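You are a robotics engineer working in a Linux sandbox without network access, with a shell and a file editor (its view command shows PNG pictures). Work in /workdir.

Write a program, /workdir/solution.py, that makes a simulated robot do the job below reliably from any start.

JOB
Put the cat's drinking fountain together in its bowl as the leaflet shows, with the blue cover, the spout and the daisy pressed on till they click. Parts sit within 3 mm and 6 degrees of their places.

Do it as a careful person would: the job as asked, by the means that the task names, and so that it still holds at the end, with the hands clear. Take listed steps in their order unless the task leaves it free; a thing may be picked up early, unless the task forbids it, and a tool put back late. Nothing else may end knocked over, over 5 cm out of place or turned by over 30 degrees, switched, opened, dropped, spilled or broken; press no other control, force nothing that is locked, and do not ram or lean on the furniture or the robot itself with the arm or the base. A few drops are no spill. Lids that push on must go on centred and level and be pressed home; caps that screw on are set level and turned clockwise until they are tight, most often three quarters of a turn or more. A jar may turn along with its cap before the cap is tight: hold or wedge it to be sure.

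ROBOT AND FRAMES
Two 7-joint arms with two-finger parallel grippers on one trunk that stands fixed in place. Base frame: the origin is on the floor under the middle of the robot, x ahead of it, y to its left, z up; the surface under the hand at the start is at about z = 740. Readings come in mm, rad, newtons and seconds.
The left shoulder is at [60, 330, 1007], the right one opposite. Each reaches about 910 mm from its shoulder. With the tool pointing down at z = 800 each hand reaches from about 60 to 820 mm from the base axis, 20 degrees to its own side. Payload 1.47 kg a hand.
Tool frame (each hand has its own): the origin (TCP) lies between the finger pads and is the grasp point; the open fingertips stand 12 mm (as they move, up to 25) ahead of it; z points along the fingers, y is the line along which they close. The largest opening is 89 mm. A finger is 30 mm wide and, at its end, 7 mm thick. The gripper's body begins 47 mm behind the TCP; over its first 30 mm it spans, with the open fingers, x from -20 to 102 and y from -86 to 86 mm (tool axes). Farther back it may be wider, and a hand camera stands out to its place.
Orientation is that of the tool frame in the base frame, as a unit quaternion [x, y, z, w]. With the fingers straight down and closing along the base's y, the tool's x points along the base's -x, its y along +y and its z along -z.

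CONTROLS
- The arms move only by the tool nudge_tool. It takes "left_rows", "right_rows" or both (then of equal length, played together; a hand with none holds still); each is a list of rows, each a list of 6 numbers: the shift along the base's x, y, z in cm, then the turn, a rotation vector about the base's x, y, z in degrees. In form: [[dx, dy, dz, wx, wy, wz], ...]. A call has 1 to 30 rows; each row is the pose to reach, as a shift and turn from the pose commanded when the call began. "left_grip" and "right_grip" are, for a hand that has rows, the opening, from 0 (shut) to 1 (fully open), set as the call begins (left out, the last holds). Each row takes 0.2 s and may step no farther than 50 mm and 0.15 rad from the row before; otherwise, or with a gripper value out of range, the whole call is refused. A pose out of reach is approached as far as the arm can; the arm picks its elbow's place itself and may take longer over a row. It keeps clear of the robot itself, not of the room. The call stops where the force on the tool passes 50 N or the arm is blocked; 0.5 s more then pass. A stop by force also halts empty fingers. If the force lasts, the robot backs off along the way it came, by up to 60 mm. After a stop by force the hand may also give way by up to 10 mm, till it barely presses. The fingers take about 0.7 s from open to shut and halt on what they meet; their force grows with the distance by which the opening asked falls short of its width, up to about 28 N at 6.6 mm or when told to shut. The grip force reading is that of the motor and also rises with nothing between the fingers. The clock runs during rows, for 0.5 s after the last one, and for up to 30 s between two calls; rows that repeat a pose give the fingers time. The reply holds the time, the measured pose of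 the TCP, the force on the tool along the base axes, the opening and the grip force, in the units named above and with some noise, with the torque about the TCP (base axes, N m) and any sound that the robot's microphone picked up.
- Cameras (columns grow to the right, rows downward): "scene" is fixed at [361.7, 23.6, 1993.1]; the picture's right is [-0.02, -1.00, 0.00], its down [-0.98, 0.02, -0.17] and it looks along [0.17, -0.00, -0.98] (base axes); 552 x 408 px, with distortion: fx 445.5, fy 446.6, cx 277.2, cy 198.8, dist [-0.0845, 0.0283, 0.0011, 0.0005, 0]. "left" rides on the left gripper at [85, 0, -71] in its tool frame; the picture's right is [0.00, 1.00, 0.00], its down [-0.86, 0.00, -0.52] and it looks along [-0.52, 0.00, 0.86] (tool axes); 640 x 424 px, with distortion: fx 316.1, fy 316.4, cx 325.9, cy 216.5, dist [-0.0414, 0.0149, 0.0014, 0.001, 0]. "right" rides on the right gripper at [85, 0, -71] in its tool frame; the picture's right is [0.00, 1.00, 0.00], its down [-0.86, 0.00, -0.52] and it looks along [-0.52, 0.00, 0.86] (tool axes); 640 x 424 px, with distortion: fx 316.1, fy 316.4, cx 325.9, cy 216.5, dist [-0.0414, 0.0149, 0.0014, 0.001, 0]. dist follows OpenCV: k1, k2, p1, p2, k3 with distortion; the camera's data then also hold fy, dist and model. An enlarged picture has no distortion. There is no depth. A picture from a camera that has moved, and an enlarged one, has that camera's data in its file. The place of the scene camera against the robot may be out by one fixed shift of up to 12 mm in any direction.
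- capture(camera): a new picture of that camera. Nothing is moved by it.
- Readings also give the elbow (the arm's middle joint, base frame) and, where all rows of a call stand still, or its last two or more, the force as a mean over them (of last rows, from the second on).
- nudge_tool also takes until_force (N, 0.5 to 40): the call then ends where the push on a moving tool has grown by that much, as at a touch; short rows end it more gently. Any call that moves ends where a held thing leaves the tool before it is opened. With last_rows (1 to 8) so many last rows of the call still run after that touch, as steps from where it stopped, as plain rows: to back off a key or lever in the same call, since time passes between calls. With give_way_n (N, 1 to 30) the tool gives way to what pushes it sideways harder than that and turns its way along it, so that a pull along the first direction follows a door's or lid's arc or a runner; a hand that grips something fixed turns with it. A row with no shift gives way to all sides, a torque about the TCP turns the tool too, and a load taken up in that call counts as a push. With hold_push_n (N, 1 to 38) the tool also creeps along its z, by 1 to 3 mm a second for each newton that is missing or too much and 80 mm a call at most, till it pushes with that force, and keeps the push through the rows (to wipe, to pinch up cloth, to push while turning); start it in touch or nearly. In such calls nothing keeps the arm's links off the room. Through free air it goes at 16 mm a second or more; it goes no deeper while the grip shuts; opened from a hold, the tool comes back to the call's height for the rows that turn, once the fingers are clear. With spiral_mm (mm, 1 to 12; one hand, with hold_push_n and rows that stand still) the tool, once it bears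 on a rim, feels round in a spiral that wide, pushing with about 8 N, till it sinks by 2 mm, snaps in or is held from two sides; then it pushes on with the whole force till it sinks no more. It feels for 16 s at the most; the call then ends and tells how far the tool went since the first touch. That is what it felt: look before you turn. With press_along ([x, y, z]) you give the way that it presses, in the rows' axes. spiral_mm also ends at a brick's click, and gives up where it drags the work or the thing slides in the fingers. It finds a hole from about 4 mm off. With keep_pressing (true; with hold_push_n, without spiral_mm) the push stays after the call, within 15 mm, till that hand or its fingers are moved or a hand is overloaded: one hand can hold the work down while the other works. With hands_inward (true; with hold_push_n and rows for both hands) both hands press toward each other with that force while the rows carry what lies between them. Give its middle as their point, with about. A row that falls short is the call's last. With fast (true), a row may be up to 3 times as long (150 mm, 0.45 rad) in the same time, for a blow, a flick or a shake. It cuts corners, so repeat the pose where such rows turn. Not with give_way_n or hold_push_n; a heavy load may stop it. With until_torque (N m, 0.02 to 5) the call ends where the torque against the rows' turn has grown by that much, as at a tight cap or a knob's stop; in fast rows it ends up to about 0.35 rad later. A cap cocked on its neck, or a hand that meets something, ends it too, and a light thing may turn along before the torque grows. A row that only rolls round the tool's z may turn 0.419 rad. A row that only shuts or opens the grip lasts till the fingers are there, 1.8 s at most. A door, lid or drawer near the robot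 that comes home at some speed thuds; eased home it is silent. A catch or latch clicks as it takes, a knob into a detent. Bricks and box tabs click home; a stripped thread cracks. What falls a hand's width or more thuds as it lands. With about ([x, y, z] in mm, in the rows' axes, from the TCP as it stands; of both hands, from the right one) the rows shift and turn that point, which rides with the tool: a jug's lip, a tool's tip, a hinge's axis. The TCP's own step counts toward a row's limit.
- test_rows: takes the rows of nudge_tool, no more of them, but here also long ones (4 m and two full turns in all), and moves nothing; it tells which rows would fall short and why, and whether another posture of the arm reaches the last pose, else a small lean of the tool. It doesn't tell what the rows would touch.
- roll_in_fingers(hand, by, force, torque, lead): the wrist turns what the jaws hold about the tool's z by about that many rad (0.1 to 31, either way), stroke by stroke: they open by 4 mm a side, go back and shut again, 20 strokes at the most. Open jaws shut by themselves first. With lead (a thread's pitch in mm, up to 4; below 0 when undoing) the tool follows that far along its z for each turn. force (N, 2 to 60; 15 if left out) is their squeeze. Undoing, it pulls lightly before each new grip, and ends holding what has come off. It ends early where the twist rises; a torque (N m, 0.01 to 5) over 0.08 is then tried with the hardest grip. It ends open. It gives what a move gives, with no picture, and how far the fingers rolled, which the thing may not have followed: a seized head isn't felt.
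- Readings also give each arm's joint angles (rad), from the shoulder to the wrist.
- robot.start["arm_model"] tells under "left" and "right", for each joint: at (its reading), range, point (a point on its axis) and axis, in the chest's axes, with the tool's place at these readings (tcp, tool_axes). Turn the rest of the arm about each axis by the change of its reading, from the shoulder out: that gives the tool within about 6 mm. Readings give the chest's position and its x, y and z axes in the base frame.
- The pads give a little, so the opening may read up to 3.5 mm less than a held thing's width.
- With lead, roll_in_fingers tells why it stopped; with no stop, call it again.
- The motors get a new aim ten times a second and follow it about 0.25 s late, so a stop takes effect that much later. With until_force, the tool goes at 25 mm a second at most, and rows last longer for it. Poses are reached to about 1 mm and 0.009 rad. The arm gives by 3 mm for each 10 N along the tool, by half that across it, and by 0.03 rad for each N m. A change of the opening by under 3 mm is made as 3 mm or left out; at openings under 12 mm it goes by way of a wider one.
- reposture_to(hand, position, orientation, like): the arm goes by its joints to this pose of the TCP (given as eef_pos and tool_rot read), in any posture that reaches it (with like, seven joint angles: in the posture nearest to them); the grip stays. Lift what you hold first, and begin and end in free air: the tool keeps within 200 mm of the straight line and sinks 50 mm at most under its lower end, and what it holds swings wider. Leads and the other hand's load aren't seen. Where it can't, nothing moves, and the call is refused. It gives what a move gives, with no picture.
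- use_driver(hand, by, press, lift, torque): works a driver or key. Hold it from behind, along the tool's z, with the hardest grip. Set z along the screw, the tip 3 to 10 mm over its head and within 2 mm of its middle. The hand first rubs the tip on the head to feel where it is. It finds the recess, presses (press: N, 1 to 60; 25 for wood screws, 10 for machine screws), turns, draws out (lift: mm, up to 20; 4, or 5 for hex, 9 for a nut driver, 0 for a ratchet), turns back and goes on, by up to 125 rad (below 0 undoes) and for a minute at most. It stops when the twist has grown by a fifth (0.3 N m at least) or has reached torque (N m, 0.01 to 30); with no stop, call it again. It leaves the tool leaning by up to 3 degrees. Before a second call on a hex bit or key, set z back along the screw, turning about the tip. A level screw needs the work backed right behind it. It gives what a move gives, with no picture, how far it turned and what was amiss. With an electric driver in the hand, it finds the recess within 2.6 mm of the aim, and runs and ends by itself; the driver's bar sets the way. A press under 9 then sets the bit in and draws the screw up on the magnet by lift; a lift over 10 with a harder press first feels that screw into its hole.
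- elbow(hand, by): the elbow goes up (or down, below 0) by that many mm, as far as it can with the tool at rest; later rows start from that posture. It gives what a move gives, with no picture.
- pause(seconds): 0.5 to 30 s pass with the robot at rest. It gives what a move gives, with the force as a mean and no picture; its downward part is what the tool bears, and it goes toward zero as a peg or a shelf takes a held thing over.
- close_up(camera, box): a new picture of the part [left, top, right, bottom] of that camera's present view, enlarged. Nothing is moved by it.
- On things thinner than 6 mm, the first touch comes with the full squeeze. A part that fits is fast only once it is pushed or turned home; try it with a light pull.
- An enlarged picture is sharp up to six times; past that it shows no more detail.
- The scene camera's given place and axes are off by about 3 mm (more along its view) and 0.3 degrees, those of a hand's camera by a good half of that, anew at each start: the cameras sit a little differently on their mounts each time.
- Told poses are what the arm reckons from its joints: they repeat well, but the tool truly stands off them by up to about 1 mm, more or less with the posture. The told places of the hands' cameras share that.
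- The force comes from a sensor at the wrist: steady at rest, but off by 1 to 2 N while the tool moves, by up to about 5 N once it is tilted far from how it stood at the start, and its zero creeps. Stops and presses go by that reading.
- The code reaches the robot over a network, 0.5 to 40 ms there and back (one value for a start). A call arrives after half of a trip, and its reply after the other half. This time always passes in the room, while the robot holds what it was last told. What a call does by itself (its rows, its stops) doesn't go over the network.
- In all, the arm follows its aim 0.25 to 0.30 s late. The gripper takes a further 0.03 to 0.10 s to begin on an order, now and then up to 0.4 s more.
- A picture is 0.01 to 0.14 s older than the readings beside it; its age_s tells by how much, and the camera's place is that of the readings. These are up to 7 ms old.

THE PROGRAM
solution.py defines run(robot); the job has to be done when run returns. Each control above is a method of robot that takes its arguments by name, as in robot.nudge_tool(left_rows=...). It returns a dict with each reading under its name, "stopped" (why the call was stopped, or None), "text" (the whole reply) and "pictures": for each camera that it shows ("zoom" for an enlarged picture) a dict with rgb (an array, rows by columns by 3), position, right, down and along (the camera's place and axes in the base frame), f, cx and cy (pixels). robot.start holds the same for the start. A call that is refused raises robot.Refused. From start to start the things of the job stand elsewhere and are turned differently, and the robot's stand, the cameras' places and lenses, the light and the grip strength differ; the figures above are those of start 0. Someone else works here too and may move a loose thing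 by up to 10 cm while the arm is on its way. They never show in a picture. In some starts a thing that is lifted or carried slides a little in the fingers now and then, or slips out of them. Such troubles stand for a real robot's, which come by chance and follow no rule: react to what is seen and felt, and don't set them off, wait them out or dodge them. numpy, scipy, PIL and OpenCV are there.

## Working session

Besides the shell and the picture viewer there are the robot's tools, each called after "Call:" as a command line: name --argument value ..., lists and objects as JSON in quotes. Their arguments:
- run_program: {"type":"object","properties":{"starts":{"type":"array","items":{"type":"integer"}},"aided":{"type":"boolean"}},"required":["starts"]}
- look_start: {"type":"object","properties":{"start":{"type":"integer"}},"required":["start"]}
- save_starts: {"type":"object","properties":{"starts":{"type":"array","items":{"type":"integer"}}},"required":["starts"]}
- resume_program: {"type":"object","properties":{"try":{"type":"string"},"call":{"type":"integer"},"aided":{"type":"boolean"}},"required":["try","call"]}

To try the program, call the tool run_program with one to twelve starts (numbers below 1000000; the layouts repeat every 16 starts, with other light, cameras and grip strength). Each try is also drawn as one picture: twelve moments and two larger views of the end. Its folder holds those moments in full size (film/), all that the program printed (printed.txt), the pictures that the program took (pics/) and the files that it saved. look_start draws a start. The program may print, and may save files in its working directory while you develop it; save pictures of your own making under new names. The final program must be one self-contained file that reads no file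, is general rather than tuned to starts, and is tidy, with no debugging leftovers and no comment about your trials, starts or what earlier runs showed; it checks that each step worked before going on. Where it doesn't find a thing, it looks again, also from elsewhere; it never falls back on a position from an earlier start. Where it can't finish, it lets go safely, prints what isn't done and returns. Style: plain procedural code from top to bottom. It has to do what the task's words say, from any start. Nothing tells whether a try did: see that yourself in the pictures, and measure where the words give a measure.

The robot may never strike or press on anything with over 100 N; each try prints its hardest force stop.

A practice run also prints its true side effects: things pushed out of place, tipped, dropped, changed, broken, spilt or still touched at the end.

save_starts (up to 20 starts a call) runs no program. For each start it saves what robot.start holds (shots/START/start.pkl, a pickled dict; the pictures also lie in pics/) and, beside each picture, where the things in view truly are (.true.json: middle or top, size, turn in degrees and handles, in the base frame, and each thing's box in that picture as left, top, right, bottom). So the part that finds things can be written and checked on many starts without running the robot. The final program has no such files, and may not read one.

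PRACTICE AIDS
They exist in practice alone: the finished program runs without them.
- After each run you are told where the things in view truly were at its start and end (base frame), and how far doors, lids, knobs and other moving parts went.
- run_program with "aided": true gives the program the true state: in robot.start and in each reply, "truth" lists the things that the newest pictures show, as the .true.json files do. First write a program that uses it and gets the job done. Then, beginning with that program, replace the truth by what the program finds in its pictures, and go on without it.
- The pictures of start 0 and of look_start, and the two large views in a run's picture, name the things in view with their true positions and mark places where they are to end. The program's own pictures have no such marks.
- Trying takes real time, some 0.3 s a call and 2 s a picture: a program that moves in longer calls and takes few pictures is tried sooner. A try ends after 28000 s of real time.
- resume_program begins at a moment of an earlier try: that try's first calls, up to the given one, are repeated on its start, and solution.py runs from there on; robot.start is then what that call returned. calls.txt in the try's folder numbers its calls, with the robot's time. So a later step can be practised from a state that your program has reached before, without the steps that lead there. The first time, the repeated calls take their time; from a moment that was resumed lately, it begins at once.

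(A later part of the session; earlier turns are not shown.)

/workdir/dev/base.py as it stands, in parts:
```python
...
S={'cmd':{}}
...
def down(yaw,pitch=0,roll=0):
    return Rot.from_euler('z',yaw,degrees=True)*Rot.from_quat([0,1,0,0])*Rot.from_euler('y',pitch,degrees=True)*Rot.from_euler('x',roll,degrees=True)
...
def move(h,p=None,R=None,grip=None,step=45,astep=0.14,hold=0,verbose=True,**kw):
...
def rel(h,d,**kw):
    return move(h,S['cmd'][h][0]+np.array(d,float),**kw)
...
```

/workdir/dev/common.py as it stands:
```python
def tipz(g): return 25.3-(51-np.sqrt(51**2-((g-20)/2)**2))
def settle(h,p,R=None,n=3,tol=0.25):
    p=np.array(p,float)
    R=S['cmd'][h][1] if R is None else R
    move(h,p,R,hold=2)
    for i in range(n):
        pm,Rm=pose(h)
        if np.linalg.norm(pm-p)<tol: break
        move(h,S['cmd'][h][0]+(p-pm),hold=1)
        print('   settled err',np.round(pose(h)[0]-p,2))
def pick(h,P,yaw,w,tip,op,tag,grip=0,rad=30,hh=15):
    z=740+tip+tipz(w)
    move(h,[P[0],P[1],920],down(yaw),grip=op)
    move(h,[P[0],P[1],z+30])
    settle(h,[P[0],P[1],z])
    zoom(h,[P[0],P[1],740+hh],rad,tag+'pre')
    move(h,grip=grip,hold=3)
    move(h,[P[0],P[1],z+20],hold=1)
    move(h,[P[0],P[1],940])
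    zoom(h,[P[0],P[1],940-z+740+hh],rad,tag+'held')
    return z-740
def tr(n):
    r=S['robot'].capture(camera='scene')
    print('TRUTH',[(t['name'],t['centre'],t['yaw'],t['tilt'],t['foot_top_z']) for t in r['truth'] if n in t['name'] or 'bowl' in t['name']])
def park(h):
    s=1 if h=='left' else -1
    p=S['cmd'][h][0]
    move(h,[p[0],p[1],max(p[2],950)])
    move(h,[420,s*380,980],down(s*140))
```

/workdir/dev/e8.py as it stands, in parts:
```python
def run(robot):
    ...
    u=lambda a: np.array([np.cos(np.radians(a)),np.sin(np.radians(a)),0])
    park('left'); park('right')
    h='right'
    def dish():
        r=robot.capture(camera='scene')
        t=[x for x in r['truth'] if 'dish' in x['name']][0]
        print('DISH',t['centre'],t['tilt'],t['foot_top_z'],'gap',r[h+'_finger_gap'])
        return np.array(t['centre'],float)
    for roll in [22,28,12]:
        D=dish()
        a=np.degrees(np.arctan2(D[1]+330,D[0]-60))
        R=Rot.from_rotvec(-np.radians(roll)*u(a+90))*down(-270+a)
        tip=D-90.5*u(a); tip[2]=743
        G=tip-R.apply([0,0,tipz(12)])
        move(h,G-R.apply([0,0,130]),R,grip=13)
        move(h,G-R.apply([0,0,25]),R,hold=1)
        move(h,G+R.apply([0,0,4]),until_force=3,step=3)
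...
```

Call:
run_program --starts '[0,4,11]' --aided true

```text
start 0: the program crashed; ended at 10 s after 5 calls; force stops 0; side effects: none; picture: runs/010_start0/film.png
truly, at the start (base frame, mm): cordless pump motor middle [555.0, 206.0, 756.0], turned 174.0 degrees; pump rotor middle [425.0, -96.0, 753.0], turned -178.0 degrees; foam ring middle [462.0, 99.0, 749.0], turned -107.0 degrees; filter tray middle [768.0, 250.0, 753.0], turned 12.0 degrees; carbon filter middle [575.0, 386.0, 752.0], turned 163.0 degrees; carbon filter middle [486.0, -357.0, 752.0], turned -124.0 degrees; drinking dish middle [839.0, -380.0, 748.0], turned 30.0 degrees; rotor cover middle [490.0, -96.0, 753.0], turned 33.0 degrees; riser spout middle [569.0, -146.0, 779.0], turned -101.0 degrees; plastic daisy middle [836.0, -29.0, 754.0], turned 122.0 degrees; fountain bowl middle [630.0, 0.0, 785.0], turned -90.0 degrees
truly, at the end (base frame, mm): cordless pump motor middle [555.0, 206.0, 756.0], turned 174.0 degrees; pump rotor middle [425.0, -96.0, 753.0], turned -178.0 degrees; foam ring middle [462.0, 99.0, 749.0], turned -107.0 degrees; filter tray middle [768.0, 250.0, 753.0], turned 12.0 degrees; carbon filter middle [575.0, 386.0, 752.0], turned 163.0 degrees; carbon filter middle [486.0, -357.0, 752.0], turned -124.0 degrees; drinking dish middle [839.0, -380.0, 748.0], turned 30.0 degrees; rotor cover middle [490.0, -96.0, 753.0], turned 33.0 degrees; riser spout middle [569.0, -146.0, 779.0], turned -101.0 degrees; plastic daisy middle [836.0, -29.0, 754.0], turned 122.0 degrees
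move [ 431.7  167.9 1001.3] err [ 0.  -0.2  0. ] [0. 0. 0.] t=0.8 l p=[431.7, 167.7, 1001.3] F=[0.1, -0.1, 0.0] M=[0.01, 0.01, 0.0] gap=88.8 gf=0.1 stop=None []
move [420. 380. 980.] err [-0.2 -0.3 -0.1] [-0.07  0.15  0.23] t=4.9 l p=[419.8, 379.7, 979.9] F=[0.2, -0.2, -0.1] M=[0.03, 0.03, 0.0] gap=88.8 gf=0.1 stop=None []
move [ 437.7 -149.8 1021.7] err [-0.1  0.   0. ] [0. 0. 0.] t=5.6 r p=[437.6, -149.8, 1021.7] F=[0.0, -0.2, 0.1] M=[0.03, 0.0, 0.0] gap=88.8 gf=0.0 stop=None []
move [ 420. -380.  980.] err [-0.2 -0.3  0.1] [ 0.15 -0.07 -0.12] t=9.8 r p=[419.8, -380.3, 980.1] F=[0.0, 0.2, 0.3] M=[-0.03, 0.01, -0.01] gap=88.8 gf=0.1 stop=None []
Traceback (most recent call last):
  File "solution.py", line 124, in run
    D=dish()
  File "solution.py", line 121, in dish
    print('DISH',t['centre'],t['tilt'],t['foot_top_z'],'gap',r[h+'_finger_gap'])
                                                             ~^^^^^^^^^^^^^^^^^
KeyError: 'right_finger_gap'

start 4: the program crashed; ended at 10 s after 5 calls; force stops 0; side effects: none; picture: runs/010_start4/film.png
truly, at the start (base frame, mm): cordless pump motor middle [734.0, 254.0, 756.0], turned 92.0 degrees; pump rotor middle [409.0, 125.0, 753.0], turned -124.0 degrees; foam ring middle [374.0, -136.0, 749.0], turned 86.0 degrees; filter tray middle [735.0, 455.0, 753.0], turned -118.0 degrees; carbon filter middle [520.0, 307.0, 752.0], turned 153.0 degrees; carbon filter middle [473.0, -307.0, 752.0], turned 60.0 degrees; drinking dish middle [769.0, -248.0, 748.0], turned 64.0 degrees; rotor cover middle [470.0, 121.0, 753.0], turned -130.0 degrees; riser spout middle [568.0, -74.0, 779.0], turned -117.0 degrees; plastic daisy middle [435.0, -28.0, 754.0], turned -57.0 degrees; fountain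 bowl middle [630.0, 100.0, 785.0], turned -90.0 degrees
truly, at the end (base frame, mm): cordless pump motor middle [734.0, 254.0, 756.0], turned 92.0 degrees; pump rotor middle [409.0, 125.0, 753.0], turned -124.0 degrees; foam ring middle [374.0, -136.0, 749.0], turned 86.0 degrees; filter tray middle [735.0, 455.0, 753.0], turned -118.0 degrees; carbon filter middle [520.0, 307.0, 752.0], turned 153.0 degrees; carbon filter middle [473.0, -307.0, 752.0], turned 60.0 degrees; drinking dish middle [769.0, -248.0, 748.0], turned 64.0 degrees; rotor cover middle [470.0, 121.0, 753.0], turned -130.0 degrees; riser spout middle [568.0, -74.0, 779.0], turned -117.0 degrees; plastic daisy middle [435.0, -28.0, 754.0], turned -57.0 degrees; fountain bowl middle [630.0, 100.0, 785.0], turned -90.0 degrees
move [ 446.5  231.1 1077.4] err [ 0.1 -0.2  0. ] [ 0.    0.   -0.11] t=0.8 l p=[446.6, 230.9, 1077.4] F=[-0.1, 0.0, 0.0] M=[0.01, 0.0, 0.0] gap=88.7 gf=0.0 stop=None []
move [420. 380. 980.] err [-0.5  0.  -0.4] [-0.11  0.04  0.01] t=5.0 l p=[419.5, 380.0, 979.6] F=[0.1, -0.1, 0.2] M=[0.02, 0.03, -0.01] gap=88.7 gf=0.0 stop=None []
move [ 421.8 -190.6 1056. ] err [0. 0. 0.] [0. 0. 0.] t=5.7 r p=[421.8, -190.6, 1056.0] F=[-0.2, 0.1, 0.2] M=[0.0, -0.03, 0.0] gap=88.7 gf=0.0 stop=None []
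move [ 420. -380.  980.] err [-0.4 -0.3  0.1] [ 0.07  0.15 -0.23] t=9.9 r p=[419.6, -380.3, 980.1] F=[-0.3, -0.1, -0.1] M=[0.01, -0.04, 0.0] gap=88.7 gf=0.1 stop=None []
Traceback (most recent call last):
  File "solution.py", line 124, in run
    D=dish()
  File "solution.py", line 121, in dish
    print('DISH',t['centre'],t['tilt'],t['foot_top_z'],'gap',r[h+'_finger_gap'])
                                                             ~^^^^^^^^^^^^^^^^^
KeyError: 'right_finger_gap'

start 11: the program crashed; ended at 10 s after 5 calls; force stops 0; side effects: none; picture: runs/010_start11/film.png
truly, at the start (base frame, mm): cordless pump motor middle [534.0, -140.0, 756.0], turned 12.0 degrees; pump rotor middle [669.0, 163.0, 753.0], turned 146.0 degrees; foam ring middle [442.0, 38.0, 749.0], turned 179.0 degrees; filter tray middle [743.0, 326.0, 753.0], turned 96.0 degrees; carbon filter middle [534.0, 424.0, 752.0], turned -50.0 degrees; carbon filter middle [522.0, -313.0, 752.0], turned -115.0 degrees; drinking dish middle [865.0, -377.0, 748.0], turned 172.0 degrees; rotor cover middle [543.0, 130.0, 753.0], turned 174.0 degrees; riser spout middle [684.0, -168.0, 779.0], turned -110.0 degrees; plastic daisy middle [770.0, 88.0, 754.0], turned 169.0 degrees; fountain bowl middle [630.0, 0.0, 785.0], turned -90.0 degrees
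truly, at the end (base frame, mm): cordless pump motor middle [534.0, -140.0, 756.0], turned 12.0 degrees; pump rotor middle [669.0, 163.0, 753.0], turned 146.0 degrees; foam ring middle [442.0, 38.0, 749.0], turned 179.0 degrees; filter tray middle [743.0, 326.0, 753.0], turned 96.0 degrees; carbon filter middle [534.0, 424.0, 752.0], turned -50.0 degrees; carbon filter middle [522.0, -313.0, 752.0], turned -115.0 degrees; drinking dish middle [865.0, -377.0, 748.0], turned 172.0 degrees; rotor cover middle [543.0, 130.0, 753.0], turned 174.0 degrees; riser spout middle [684.0, -168.0, 779.0], turned -110.0 degrees; plastic daisy middle [770.0, 88.0, 754.0], turned 169.0 degrees
move [ 421.7  190.8 1035.2] err [ 0.1 -0.1  0. ] [0. 0. 0.] t=0.8 l p=[421.8, 190.7, 1035.2] F=[0.0, -0.1, -0.1] M=[0.02, 0.0, 0.0] gap=88.7 gf=0.1 stop=None []
move [420. 380. 980.] err [-0.3 -0.2 -0.5] [0.25 0.03 0.12] t=4.9 l p=[419.7, 379.8, 979.5] F=[0.1, -0.1, 0.1] M=[0.01, 0.03, 0.0] gap=88.7 gf=0.0 stop=None []
move [ 433.1 -163.2 1057.8] err [0. 0. 0.] [0. 0. 0.] t=5.7 r p=[433.1, -163.2, 1057.8] F=[0.0, 0.1, 0.1] M=[-0.01, 0.0, 0.0] gap=88.7 gf=0.0 stop=None []
move [ 420. -380.  980.] err [-0.6 -0.5 -0.4] [ 0.25 -0.03 -0.12] t=9.8 r p=[419.4, -380.5, 979.6] F=[0.0, 0.3, -0.1] M=[-0.04, 0.0, 0.0] gap=88.7 gf=0.0 stop=None []
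Traceback (most recent call last):
  File "solution.py", line 124, in run
    D=dish()
  File "solution.py", line 121, in dish
    print('DISH',t['centre'],t['tilt'],t['foot_top_z'],'gap',r[h+'_finger_gap'])
                                                             ~^^^^^^^^^^^^^^^^^
KeyError: 'right_finger_gap'
```

```bash
cd /workdir; sed -i "s/,'gap',r\[h+'_finger_gap'\])/,'gap',S['r'][h+'_finger_gap'])/" dev/e8.py; cat dev/base.py dev/common.py dev/e8.py > solution.py
```

```text
(no output)
```

Call:
run_program --starts '[0,4,11]' --aided true

```text
start 0: the program ran to its end; ended at 120 s after 79 calls; force stops 0; side effects: none; picture: runs/011_start0/film.png
truly, at the start (base frame, mm): cordless pump motor middle [555.0, 206.0, 756.0], turned 174.0 degrees; pump rotor middle [425.0, -96.0, 753.0], turned -178.0 degrees; foam ring middle [462.0, 99.0, 749.0], turned -107.0 degrees; filter tray middle [768.0, 250.0, 753.0], turned 12.0 degrees; carbon filter middle [575.0, 386.0, 752.0], turned 163.0 degrees; carbon filter middle [486.0, -357.0, 752.0], turned -124.0 degrees; drinking dish middle [839.0, -380.0, 748.0], turned 30.0 degrees; rotor cover middle [490.0, -96.0, 753.0], turned 33.0 degrees; riser spout middle [569.0, -146.0, 779.0], turned -101.0 degrees; plastic daisy middle [836.0, -29.0, 754.0], turned 122.0 degrees; fountain bowl middle [630.0, 0.0, 785.0], turned -90.0 degrees
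truly, at the end (base frame, mm): cordless pump motor middle [555.0, 206.0, 756.0], turned 174.0 degrees; pump rotor middle [425.0, -96.0, 753.0], turned -178.0 degrees; foam ring middle [462.0, 99.0, 749.0], turned -107.0 degrees; filter tray middle [768.0, 250.0, 753.0], turned 12.0 degrees; carbon filter middle [575.0, 386.0, 752.0], turned 163.0 degrees; carbon filter middle [486.0, -357.0, 752.0], turned -124.0 degrees; drinking dish middle [855.0, -386.0, 748.0], turned 29.0 degrees; rotor cover middle [490.0, -96.0, 753.0], turned 33.0 degrees; riser spout middle [569.0, -146.0, 779.0], turned -101.0 degrees; plastic daisy middle [836.0, -29.0, 754.0], turned 122.0 degrees
756.0] gap 5.2
move [ 759.1 -378.2  797.9] err [-0.4  0.5 -1.6] [0.04 1.14 0.  ] t=95.8 r p=[758.7, -377.7, 796.3] F=[-0.6, -0.5, -1.6] M=[0.08, 0.0, 0.01] gap=4.8 gf=26.8 stop=None []
DISH [853.0, -386.0, 762.0] 9 [733.0, 791.0] gap 4.8
move [ 759.1 -378.2  817.9] err [-1.   0.9 -1.8] [0.03 0.82 0.  ] t=97.3 r p=[758.1, -377.3, 816.1] F=[-0.6, -0.6, -1.8] M=[0.09, 0.05, 0.01] gap=4.8 gf=26.7 stop=None []
DISH [852.0, -386.0, 782.0] 10 [752.0, 811.0] gap 4.8
move [ 709.1 -378.2  817.9] err [-1.   0.3 -1.4] [0.03 0.82 0.  ] t=104.4 r p=[708.1, -377.9, 816.5] F=[-0.4, -0.5, -1.6] M=[0.09, 0.06, 0.01] gap=4.8 gf=26.8 stop=None []
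move [ 759.1 -378.2  817.9] err [-1.2  0.7 -1.5] [0.03 0.82 0.  ] t=105.9 r p=[757.9, -377.5, 816.4] F=[-0.8, -0.5, -1.6] M=[0.09, 0.01, 0.01] gap=4.8 gf=27.0 stop=None []
DISH [852.0, -386.0, 782.0] 10 [753.0, 811.0] gap 4.8
move [ 759.1 -378.2  897.9] err [-0.9  0.4 -1.3] [0.03 0.82 0.  ] t=107.3 r p=[758.2, -377.8, 896.6] F=[-0.4, -0.6, -1.7] M=[0.11, 0.05, 0.02] gap=4.8 gf=26.5 stop=None []
DISH [852.0, -386.0, 862.0] 10 [832.0, 891.0] gap 4.8
move [ 759.1 -378.2  797.9] err [-1.1  0.3 -1.4] [0.03 0.82 0.  ] t=109.3 r p=[758.0, -377.9, 796.5] F=[-0.6, -0.7, -1.7] M=[0.12, 0.04, 0.02] gap=4.8 gf=27.2 stop=None []
DISH [852.0, -386.0, 762.0] 9 [734.0, 791.0] gap 4.8
move [ 759.1 -378.2  762.9] err [-0.2  0.3  8.4] [0.18 0.5  0.02] t=112.0 r p=[758.9, -377.9, 771.3] F=[-0.3, -0.6, 0.4] M=[0.11, -0.3, 0.02] gap=5.2 gf=27.0 stop=stopped in row 11 (right hand): the force on the tool changed by as much as was asked; the commanded pose now lies on the row's line, as far along as the tool got ["stopped in row 11 (right hand): the force on the tool changed by as much as was asked; the commanded pose now lies on the row's line, as far along as the tool got"]
move [ 758.9 -377.9  771.3] err [-0.5  0.  -0.2] [-0.05  0.56 -0.09] t=113.4 r p=[758.4, -377.9, 771.1] F=[-0.5, -0.5, -0.3] M=[0.07, -0.08, 0.0] gap=14.0 gf=0.0 stop=None []
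move [ 738.2 -376.5  869.1] err [-0.9  0.3  0.2] [ 0.02  0.31 -0.08] t=114.7 r p=[737.3, -376.2, 869.3] F=[-0.5, -0.2, 0.2] M=[0.04, -0.07, 0.0] gap=14.0 gf=0.1 stop=None []
move [ 738.2 -376.5  950. ] err [-1.2  0.2  0.4] [-0.06  0.24 -0.09] t=115.6 r p=[737.0, -376.3, 950.4] F=[-0.3, -0.5, -0.6] M=[0.08, -0.06, 0.0] gap=14.0 gf=0.1 stop=None []
move [ 420. -380.  980.] err [-1.2  0.5 -0.1] [-0.23 -0.69 -0.01] t=119.5 r p=[418.8, -379.5, 979.9] F=[-0.2, 0.5, -0.4] M=[-0.04, 0.01, 0.0] gap=14.0 gf=0.1 stop=None []

start 4: the program ran to its end; ended at 118 s after 79 calls; force stops 0; side effects: none; picture: runs/011_start4/film.png
truly, at the start (base frame, mm): cordless pump motor middle [734.0, 254.0, 756.0], turned 92.0 degrees; pump rotor middle [409.0, 125.0, 753.0], turned -124.0 degrees; foam ring middle [374.0, -136.0, 749.0], turned 86.0 degrees; filter tray middle [735.0, 455.0, 753.0], turned -118.0 degrees; carbon filter middle [520.0, 307.0, 752.0], turned 153.0 degrees; carbon filter middle [473.0, -307.0, 752.0], turned 60.0 degrees; drinking dish middle [769.0, -248.0, 748.0], turned 64.0 degrees; rotor cover middle [470.0, 121.0, 753.0], turned -130.0 degrees; riser spout middle [568.0, -74.0, 779.0], turned -117.0 degrees; plastic daisy middle [435.0, -28.0, 754.0], turned -57.0 degrees; fountain bowl middle [630.0, 100.0, 785.0], turned -90.0 degrees
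truly, at the end (base frame, mm): cordless pump motor middle [734.0, 254.0, 756.0], turned 92.0 degrees; pump rotor middle [409.0, 125.0, 753.0], turned -124.0 degrees; foam ring middle [374.0, -136.0, 749.0], turned 86.0 degrees; filter tray middle [735.0, 455.0, 753.0], turned -118.0 degrees; carbon filter middle [520.0, 307.0, 752.0], turned 153.0 degrees; carbon filter middle [473.0, -307.0, 752.0], turned 60.0 degrees; drinking dish middle [769.0, -248.0, 748.0], turned 64.0 degrees; rotor cover middle [470.0, 121.0, 753.0], turned -130.0 degrees; riser spout middle [568.0, -74.0, 779.0], turned -117.0 degrees; plastic daisy middle [435.0, -28.0, 754.0], turned -57.0 degrees; fountain bowl middle [630.0, 100.0, 785.0], turned -90.0 degrees
.0] 0 [740.0, 757.0] gap 5.3
move [ 674.2 -260.   797.8] err [-0.2  0.9 -1.2] [0.04 0.73 0.01] t=94.0 r p=[674.0, -259.1, 796.6] F=[0.6, 0.5, -1.2] M=[-0.09, 0.23, -0.02] gap=4.7 gf=26.9 stop=None []
DISH [768.0, -247.0, 763.0] 9 [734.0, 791.0] gap 4.7
move [ 674.2 -260.   817.8] err [-0.7 -0.1 -0.7] [0.04 0.73 0.01] t=95.4 r p=[673.5, -260.1, 817.1] F=[0.4, 0.9, -1.5] M=[-0.15, 0.18, -0.03] gap=4.7 gf=26.8 stop=None []
DISH [767.0, -248.0, 782.0] 10 [753.0, 812.0] gap 4.7
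move [ 624.2 -260.   817.8] err [-0.5  0.3 -1. ] [0.04 0.73 0.01] t=102.5 r p=[623.7, -259.7, 816.8] F=[0.6, 0.7, -1.0] M=[-0.12, 0.24, -0.01] gap=4.7 gf=26.9 stop=None []
move [ 674.2 -260.   817.8] err [-1.1  0.3 -1.2] [0.04 0.73 0.01] t=104.0 r p=[673.1, -259.7, 816.6] F=[0.8, 1.0, -1.0] M=[-0.16, 0.26, -0.02] gap=4.7 gf=27.1 stop=None []
DISH [767.0, -248.0, 782.0] 10 [753.0, 812.0] gap 4.7
move [ 674.2 -260.   897.8] err [-0.1 -0.2 -0.3] [0.04 0.73 0.01] t=105.4 r p=[674.1, -260.2, 897.5] F=[0.9, 0.3, -1.1] M=[-0.05, 0.27, 0.0] gap=4.7 gf=26.5 stop=None []
DISH [767.0, -248.0, 863.0] 10 [833.0, 892.0] gap 4.7
move [ 674.2 -260.   797.8] err [-0.4  0.2 -1.4] [0.04 0.73 0.01] t=107.4 r p=[673.8, -259.8, 796.4] F=[0.4, 0.7, -1.2] M=[-0.12, 0.16, -0.03] gap=4.7 gf=26.8 stop=None []
DISH [767.0, -248.0, 762.0] 10 [733.0, 792.0] gap 4.7
move [ 674.2 -260.   762.8] err [0.4 0.1 5.6] [-0.25  0.06  0.06] t=110.4 r p=[674.6, -259.9, 768.4] F=[0.5, 0.8, 1.0] M=[-0.2, -0.18, -0.04] gap=5.3 gf=26.9 stop=stopped in row 12 (right hand): the force on the tool changed by as much as was asked; the commanded pose now lies on the row's line, as far along as the tool got ["stopped in row 12 (right hand): the force on the tool changed by as much as was asked; the commanded pose now lies on the row's line, as far along as the tool got"]
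move [ 674.6 -259.9  768.4] err [-0.5  0.7 -1. ] [0.11 0.66 0.1 ] t=111.8 r p=[674.1, -259.2, 767.4] F=[0.8, 0.5, 0.2] M=[-0.08, 0.13, -0.01] gap=13.9 gf=0.1 stop=None []
move [ 653.9 -262.3  866.2] err [-1.1 -0.3 -1.1] [0.11 0.66 0.1 ] t=113.1 r p=[652.8, -262.6, 865.1] F=[0.7, 0.8, 0.0] M=[-0.11, 0.1, -0.01] gap=13.9 gf=0.0 stop=None []
move [ 653.9 -262.3  950. ] err [-1.   0.3 -0.1] [0.04 0.58 0.09] t=114.0 r p=[652.9, -262.0, 949.9] F=[0.4, 0.8, 0.2] M=[-0.11, 0.07, -0.01] gap=13.9 gf=0.1 stop=None []
move [ 420. -380.  980.] err [-0.6  0.  -1.1] [-0.65 -0.24 -0.27] t=117.9 r p=[419.4, -380.0, 978.9] F=[0.7, 0.0, 0.0] M=[-0.02, 0.09, 0.0] gap=13.9 gf=0.1 stop=None []

start 11: the program ran to its end; ended at 119 s after 79 calls; force stops 0; side effects: none; picture: runs/011_start11/film.png
truly, at the start (base frame, mm): cordless pump motor middle [534.0, -140.0, 756.0], turned 12.0 degrees; pump rotor middle [669.0, 163.0, 753.0], turned 146.0 degrees; foam ring middle [442.0, 38.0, 749.0], turned 179.0 degrees; filter tray middle [743.0, 326.0, 753.0], turned 96.0 degrees; carbon filter middle [534.0, 424.0, 752.0], turned -50.0 degrees; carbon filter middle [522.0, -313.0, 752.0], turned -115.0 degrees; drinking dish middle [865.0, -377.0, 748.0], turned 172.0 degrees; rotor cover middle [543.0, 130.0, 753.0], turned 174.0 degrees; riser spout middle [684.0, -168.0, 779.0], turned -110.0 degrees; plastic daisy middle [770.0, 88.0, 754.0], turned 169.0 degrees; fountain bowl middle [630.0, 0.0, 785.0], turned -90.0 degrees
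truly, at the end (base frame, mm): cordless pump motor middle [534.0, -140.0, 756.0], turned 12.0 degrees; pump rotor middle [669.0, 163.0, 753.0], turned 146.0 degrees; foam ring middle [442.0, 38.0, 749.0], turned 179.0 degrees; filter tray middle [743.0, 326.0, 753.0], turned 96.0 degrees; carbon filter middle [534.0, 424.0, 752.0], turned -50.0 degrees; carbon filter middle [522.0, -313.0, 752.0], turned -115.0 degrees; drinking dish middle [861.0, -378.0, 748.0], turned 171.0 degrees; rotor cover middle [543.0, 130.0, 753.0], turned 174.0 degrees; riser spout middle [684.0, -168.0, 779.0], turned -110.0 degrees; plastic daisy middle [770.0, 88.0, 754.0], turned 169.0 degrees
740.0, 757.0] gap 4.8
move [ 766.5 -372.2  798.4] err [-0.9 -0.3 -1.5] [0.08 0.56 0.17] t=95.6 r p=[765.6, -372.5, 796.9] F=[0.2, -0.1, -1.1] M=[0.0, 0.04, -0.01] gap=4.4 gf=26.1 stop=None []
DISH [860.0, -378.0, 763.0] 9 [739.0, 786.0] gap 4.4
move [ 766.5 -372.2  818.4] err [-1.5 -0.6 -1.7] [0.01 0.65 0.08] t=97.0 r p=[765.0, -372.8, 816.7] F=[-0.1, -0.1, -1.8] M=[0.02, 0.09, 0.0] gap=4.4 gf=26.3 stop=None []
DISH [859.0, -378.0, 781.0] 10 [756.0, 806.0] gap 4.4
move [ 716.5 -372.2  818.4] err [-1.6 -0.4 -2. ] [0.09 0.73 0.09] t=104.1 r p=[714.9, -372.6, 816.4] F=[0.2, 0.1, -1.4] M=[-0.01, 0.15, -0.01] gap=4.4 gf=26.5 stop=None []
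move [ 766.5 -372.2  818.4] err [-1.9  0.  -1.6] [0.01 0.65 0.08] t=105.6 r p=[764.6, -372.2, 816.8] F=[-0.3, 0.1, -1.6] M=[-0.02, 0.06, 0.0] gap=4.4 gf=26.7 stop=None []
DISH [859.0, -377.0, 781.0] 10 [756.0, 806.0] gap 4.4
move [ 766.5 -372.2  898.4] err [-1.  -0.6 -1.5] [0.09 0.73 0.09] t=107.0 r p=[765.5, -372.8, 896.9] F=[0.1, 0.1, -1.6] M=[-0.01, 0.13, -0.01] gap=4.4 gf=25.9 stop=None []
DISH [859.0, -378.0, 861.0] 10 [836.0, 886.0] gap 4.4
move [ 766.5 -372.2  798.4] err [-1.3  0.2 -1.2] [0.08 0.56 0.17] t=109.0 r p=[765.2, -372.0, 797.2] F=[-0.3, 0.1, -0.9] M=[-0.02, 0.02, 0.0] gap=4.4 gf=26.3 stop=None []
DISH [859.0, -377.0, 763.0] 9 [739.0, 786.0] gap 4.4
move [ 766.5 -372.2  763.4] err [0.  0.1 4.9] [-0.25  0.41  0.13] t=111.9 r p=[766.5, -372.1, 768.3] F=[-0.5, 0.3, 1.3] M=[-0.15, -0.29, -0.02] gap=4.8 gf=26.1 stop=stopped in row 12 (right hand): the force on the tool changed by as much as was asked; the commanded pose now lies on the row's line, as far along as the tool got ["stopped in row 12 (right hand): the force on the tool changed by as much as was asked; the commanded pose now lies on the row's line, as far along as the tool got"]
move [ 766.5 -372.1  768.3] err [-1.5 -0.2  0. ] [ 0.34  0.32 -0.05] t=113.3 r p=[765.0, -372.3, 768.3] F=[0.2, 0.0, 0.0] M=[0.0, 0.01, 0.0] gap=13.9 gf=0.2 stop=None []
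move [ 745.7 -370.9  866.1] err [-1.5 -0.3 -0.3] [ 0.34  0.32 -0.05] t=114.6 r p=[744.2, -371.2, 865.8] F=[0.1, 0.1, -0.2] M=[-0.01, 0.01, -0.01] gap=13.9 gf=0.0 stop=None []
move [ 745.7 -370.9  950. ] err [-1.6 -0.9 -0.5] [0.34 0.49 0.04] t=115.5 r p=[744.1, -371.8, 949.5] F=[-0.1, -0.3, -0.7] M=[0.04, -0.04, 0.0] gap=13.9 gf=0.1 stop=None []
move [ 420. -380.  980.] err [-1.  -0.1  0. ] [-0.51  0.06 -0.12] t=119.5 r p=[419.0, -380.1, 980.0] F=[-0.1, 0.7, -0.8] M=[-0.08, -0.04, 0.0] gap=13.9 gf=0.0 stop=None []
```

```bash
cd /workdir; for d in runs/011*; do echo $d; grep -E "DISH|ROLL|heard|left the" $d/printed.txt | cut -c1-200; done
```

```text
runs/011_start0
DISH [839.0, -380.0, 748.0] 0 [740.0, 756.0] gap 88.8
ROLL 22 tip [-8.86489186e-01 -9.69713958e-05  1.38791344e+00]
ROLL 22 tip [-0.96378313 -0.58871739  2.42763432]
DISH [838.0, -382.0, 748.0] 0 [740.0, 756.0] gap 4.8
DISH [837.0, -381.0, 778.0] 0 [770.0, 786.0] gap 4.8
DISH [838.0, -381.0, 798.0] 0 [789.0, 806.0] gap 4.8
DISH [838.0, -381.0, 797.0] 0 [789.0, 805.0] gap 4.8
move [ 738.5 -374.2  898.3] err [0.2 0.2 0.4] [ 0.09 -0.26 -0.06] t=33.4 r p=[738.7, -374.0, 898.7] F=[-1.3, -1.3, -0.5] M=[0.16, -0.22, 0.06] gap=0.0 gf=22.8 stop=stopped in row 4 (right hand): the h
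DISH [850.0, -384.0, 748.0] 0 [740.0, 756.0] gap 0.0
DISH [850.0, -384.0, 748.0] 0 [740.0, 756.0] gap 0.0
DISH [856.0, -385.0, 748.0] 0 [740.0, 756.0] gap 14.0
ROLL 28 tip [-1.73946351  0.04807851  2.80014114]
ROLL 28 tip [-2.4615828   0.46342595  3.41888278]
DISH [853.0, -385.0, 754.0] 4 [737.0, 771.0] gap 4.8
DISH [853.0, -385.0, 784.0] 4 [766.0, 801.0] gap 4.8
DISH [853.0, -385.0, 804.0] 4 [786.0, 821.0] gap 4.8
DISH [854.0, -385.0, 804.0] 4 [786.0, 821.0] gap 4.8
DISH [853.0, -385.0, 884.0] 4 [867.0, 901.0] gap 4.8
DISH [853.0, -385.0, 784.0] 4 [766.0, 801.0] gap 4.8
DISH [854.0, -384.0, 748.0] 0 [740.0, 756.0] gap 14.0
ROLL 12 tip [-1.09312066  0.50456992 -0.29346269]
ROLL 12 tip [ 0.50850359 -0.68873954  0.77042796]
DISH [854.0, -386.0, 748.0] 0 [740.0, 756.0] gap 5.2
DISH [853.0, -386.0, 762.0] 9 [733.0, 791.0] gap 4.8
DISH [852.0, -386.0, 782.0] 10 [752.0, 811.0] gap 4.8
DISH [852.0, -386.0, 782.0] 10 [753.0, 811.0] gap 4.8
DISH [852.0, -386.0, 862.0] 10 [832.0, 891.0] gap 4.8
DISH [852.0, -386.0, 762.0] 9 [734.0, 791.0] gap 4.8
runs/011_start11
DISH [865.0, -377.0, 748.0] 0 [740.0, 756.0] gap 88.7
ROLL 22 tip [-0.45117386 -0.22384451  1.98791344]
ROLL 22 tip [-0.5285306  -0.61348952  2.52763432]
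DISH [864.0, -378.0, 748.0] 0 [740.0, 756.0] gap 4.4
DISH [863.0, -378.0, 777.0] 0 [769.0, 786.0] gap 4.4
DISH [863.0, -378.0, 797.0] 0 [789.0, 806.0] gap 4.4
DISH [863.0, -377.0, 797.0] 0 [788.0, 805.0] gap 4.4
DISH [864.0, -378.0, 877.0] 0 [869.0, 886.0] gap 4.4
DISH [863.0, -378.0, 776.0] 0 [768.0, 785.0] gap 4.4
DISH [864.0, -378.0, 748.0] 0 [740.0, 756.0] gap 13.9
ROLL 28 tip [-1.77795895  0.20316173  3.30014114]
ROLL 28 tip [-2.5002121   0.01643057  4.51888278]
DISH [861.0, -378.0, 753.0] 3 [739.0, 767.0] gap 4.1
DISH [860.0, -378.0, 782.0] 3 [768.0, 796.0] gap 4.1
DISH [861.0, -379.0, 802.0] 3 [788.0, 816.0] gap 4.1
DISH [860.0, -378.0, 802.0] 3 [788.0, 817.0] gap 4.1
DISH [861.0, -378.0, 883.0] 3 [868.0, 897.0] gap 4.1
DISH [861.0, -378.0, 783.0] 3 [768.0, 797.0] gap 4.1
DISH [861.0, -378.0, 748.0] 0 [740.0, 756.0] gap 13.9
ROLL 12 tip [0.05608387 0.77379273 0.00653731]
ROLL 12 tip [0.95765744 0.07969094 1.27042796]
DISH [861.0, -378.0, 748.0] 0 [740.0, 757.0] gap 4.8
DISH [860.0, -378.0, 763.0] 9 [739.0, 786.0] gap 4.4
DISH [859.0, -378.0, 781.0] 10 [756.0, 806.0] gap 4.4
DISH [859.0, -377.0, 781.0] 10 [756.0, 806.0] gap 4.4
DISH [859.0, -378.0, 861.0] 10 [836.0, 886.0] gap 4.4
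DISH [859.0, -377.0, 763.0] 9 [739.0, 786.0] gap 4.4
runs/011_start4
DISH [769.0, -248.0, 748.0] 0 [740.0, 756.0] gap 88.7
ROLL 22 tip [-1.14294533 -0.12034064  1.58791344]
ROLL 22 tip [-1.51942768 -0.34075186  2.52763432]
DISH [767.0, -248.0, 748.0] 0 [740.0, 756.0] gap 4.7
move [ 668.4 -259.8  798.4] err [ 0.1 -0.1  0.1] [-0.08 -0.26  0.07] t=21.8 r p=[668.5, -259.9, 798.5] F=[0.8, 0.9, 0.7] M=[-0.12, 0.16, -0.04] gap=0.0 gf=23.0 stop=stopped in row 8 (right hand): the 
DISH [771.0, -248.0, 748.0] 0 [740.0, 756.0] gap 0.0
DISH [771.0, -248.0, 748.0] 0 [740.0, 756.0] gap 0.0
DISH [771.0, -248.0, 748.0] 0 [740.0, 756.0] gap 0.0
DISH [771.0, -248.0, 748.0] 0 [740.0, 756.0] gap 0.0
DISH [771.0, -248.0, 748.0] 0 [740.0, 756.0] gap 0.0
DISH [772.0, -248.0, 748.0] 0 [740.0, 756.0] gap 13.9
ROLL 28 tip [-2.46791878  0.00481834  3.10014114]
ROLL 28 tip [-3.38910561 -0.02065542  4.11888278]
DISH [769.0, -248.0, 754.0] 4 [737.0, 771.0] gap 4.7
DISH [769.0, -249.0, 784.0] 4 [767.0, 801.0] gap 4.7
DISH [769.0, -248.0, 803.0] 4 [786.0, 820.0] gap 4.7
DISH [769.0, -249.0, 803.0] 4 [787.0, 820.0] gap 4.7
DISH [769.0, -249.0, 884.0] 4 [867.0, 901.0] gap 4.7
DISH [769.0, -248.0, 783.0] 4 [767.0, 800.0] gap 4.7
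DISH [769.0, -249.0, 748.0] 0 [740.0, 756.0] gap 13.9
ROLL 12 tip [ 0.80883308 -0.03425179 -0.39346269]
ROLL 12 tip [ 0.21086733 -0.14544393  0.67042796]
DISH [769.0, -249.0, 748.0] 0 [740.0, 757.0] gap 5.3
DISH [768.0, -247.0, 763.0] 9 [734.0, 791.0] gap 4.7
DISH [767.0, -248.0, 782.0] 10 [753.0, 812.0] gap 4.7
DISH [767.0, -248.0, 782.0] 10 [753.0, 812.0] gap 4.7
DISH [767.0, -248.0, 863.0] 10 [833.0, 892.0] gap 4.7
DISH [767.0, -248.0, 762.0] 10 [733.0, 792.0] gap 4.7
```

```bash
cd /workdir; sed -e 's/for roll in \[22,28,12\]:/for roll in [27,22,22]:/' -e '/zoom(h,tip/d' dev/e8.py > dev/e9.py; cat >> dev/e9.py <<'EOF'
    r=robot.capture(camera='scene'); T=r['truth']
    log=[]
    B=np.array([t['centre'] for t in T if 'bowl' in t['name']][0])
    for h,s in (('left',1),('right',-1)):
        cand=[(x,s*y) for x in (400,480,560,640,720) for y in (150,250,350,450,550)]
        cand=[c for c in cand if all(np.hypot(c[0]-t['centre'][0],c[1]-t['centre'][1])>max(t['size'][:2])/2+(110 if t['foot_top_z'][1]>790 else 35) for t in T) and np.hypot(c[0]-60,c[1]-s*330)<700]
        for k,c in enumerate([cand[0],cand[len(cand)//2],cand[-1]]):
            R=down(s*(180 if k!=1 else 120))
            move(h,[c[0],c[1],900],R,grip=0)
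            move(h,[c[0],c[1],780],hold=1)
            move(h,[c[0],c[1],755],until_force=2,step=3)
            move(h,hold=2)
            for dz in [0,-4,-4,-4,-4,8,8,2]:
                r=rel(h,[0,0,dz],hold=3)
                log.append(dict(h=h,k=k,cp=S['cmd'][h][0].tolist(),cq=S['cmd'][h][1].as_quat().tolist(),p=r[h+'_eef_pos'],q=r[h+'_tool_rot'],F=r[h+'_force'],M=r[h+'_moment'],j=r[h+'_joint angles']))
                if dz==-4:
                    S['cmd'][h]=(keep[0]+[0,0,dz],keep[1])
                elif dz: S['cmd'][h]=(keep[0]+[0,0,dz],keep[1])
                keep=S['cmd'][h]
                log[-1]['cp']=keep[0].tolist(); log[-1]['cq']=keep[1].as_quat().tolist()
            move(h,[c[0],c[1],900])
        park(h)
    json.dump(log,open('press.json','w'))
EOF
cat dev/base.py dev/common.py dev/e9.py > solution.py
```

```text
(no output)
```

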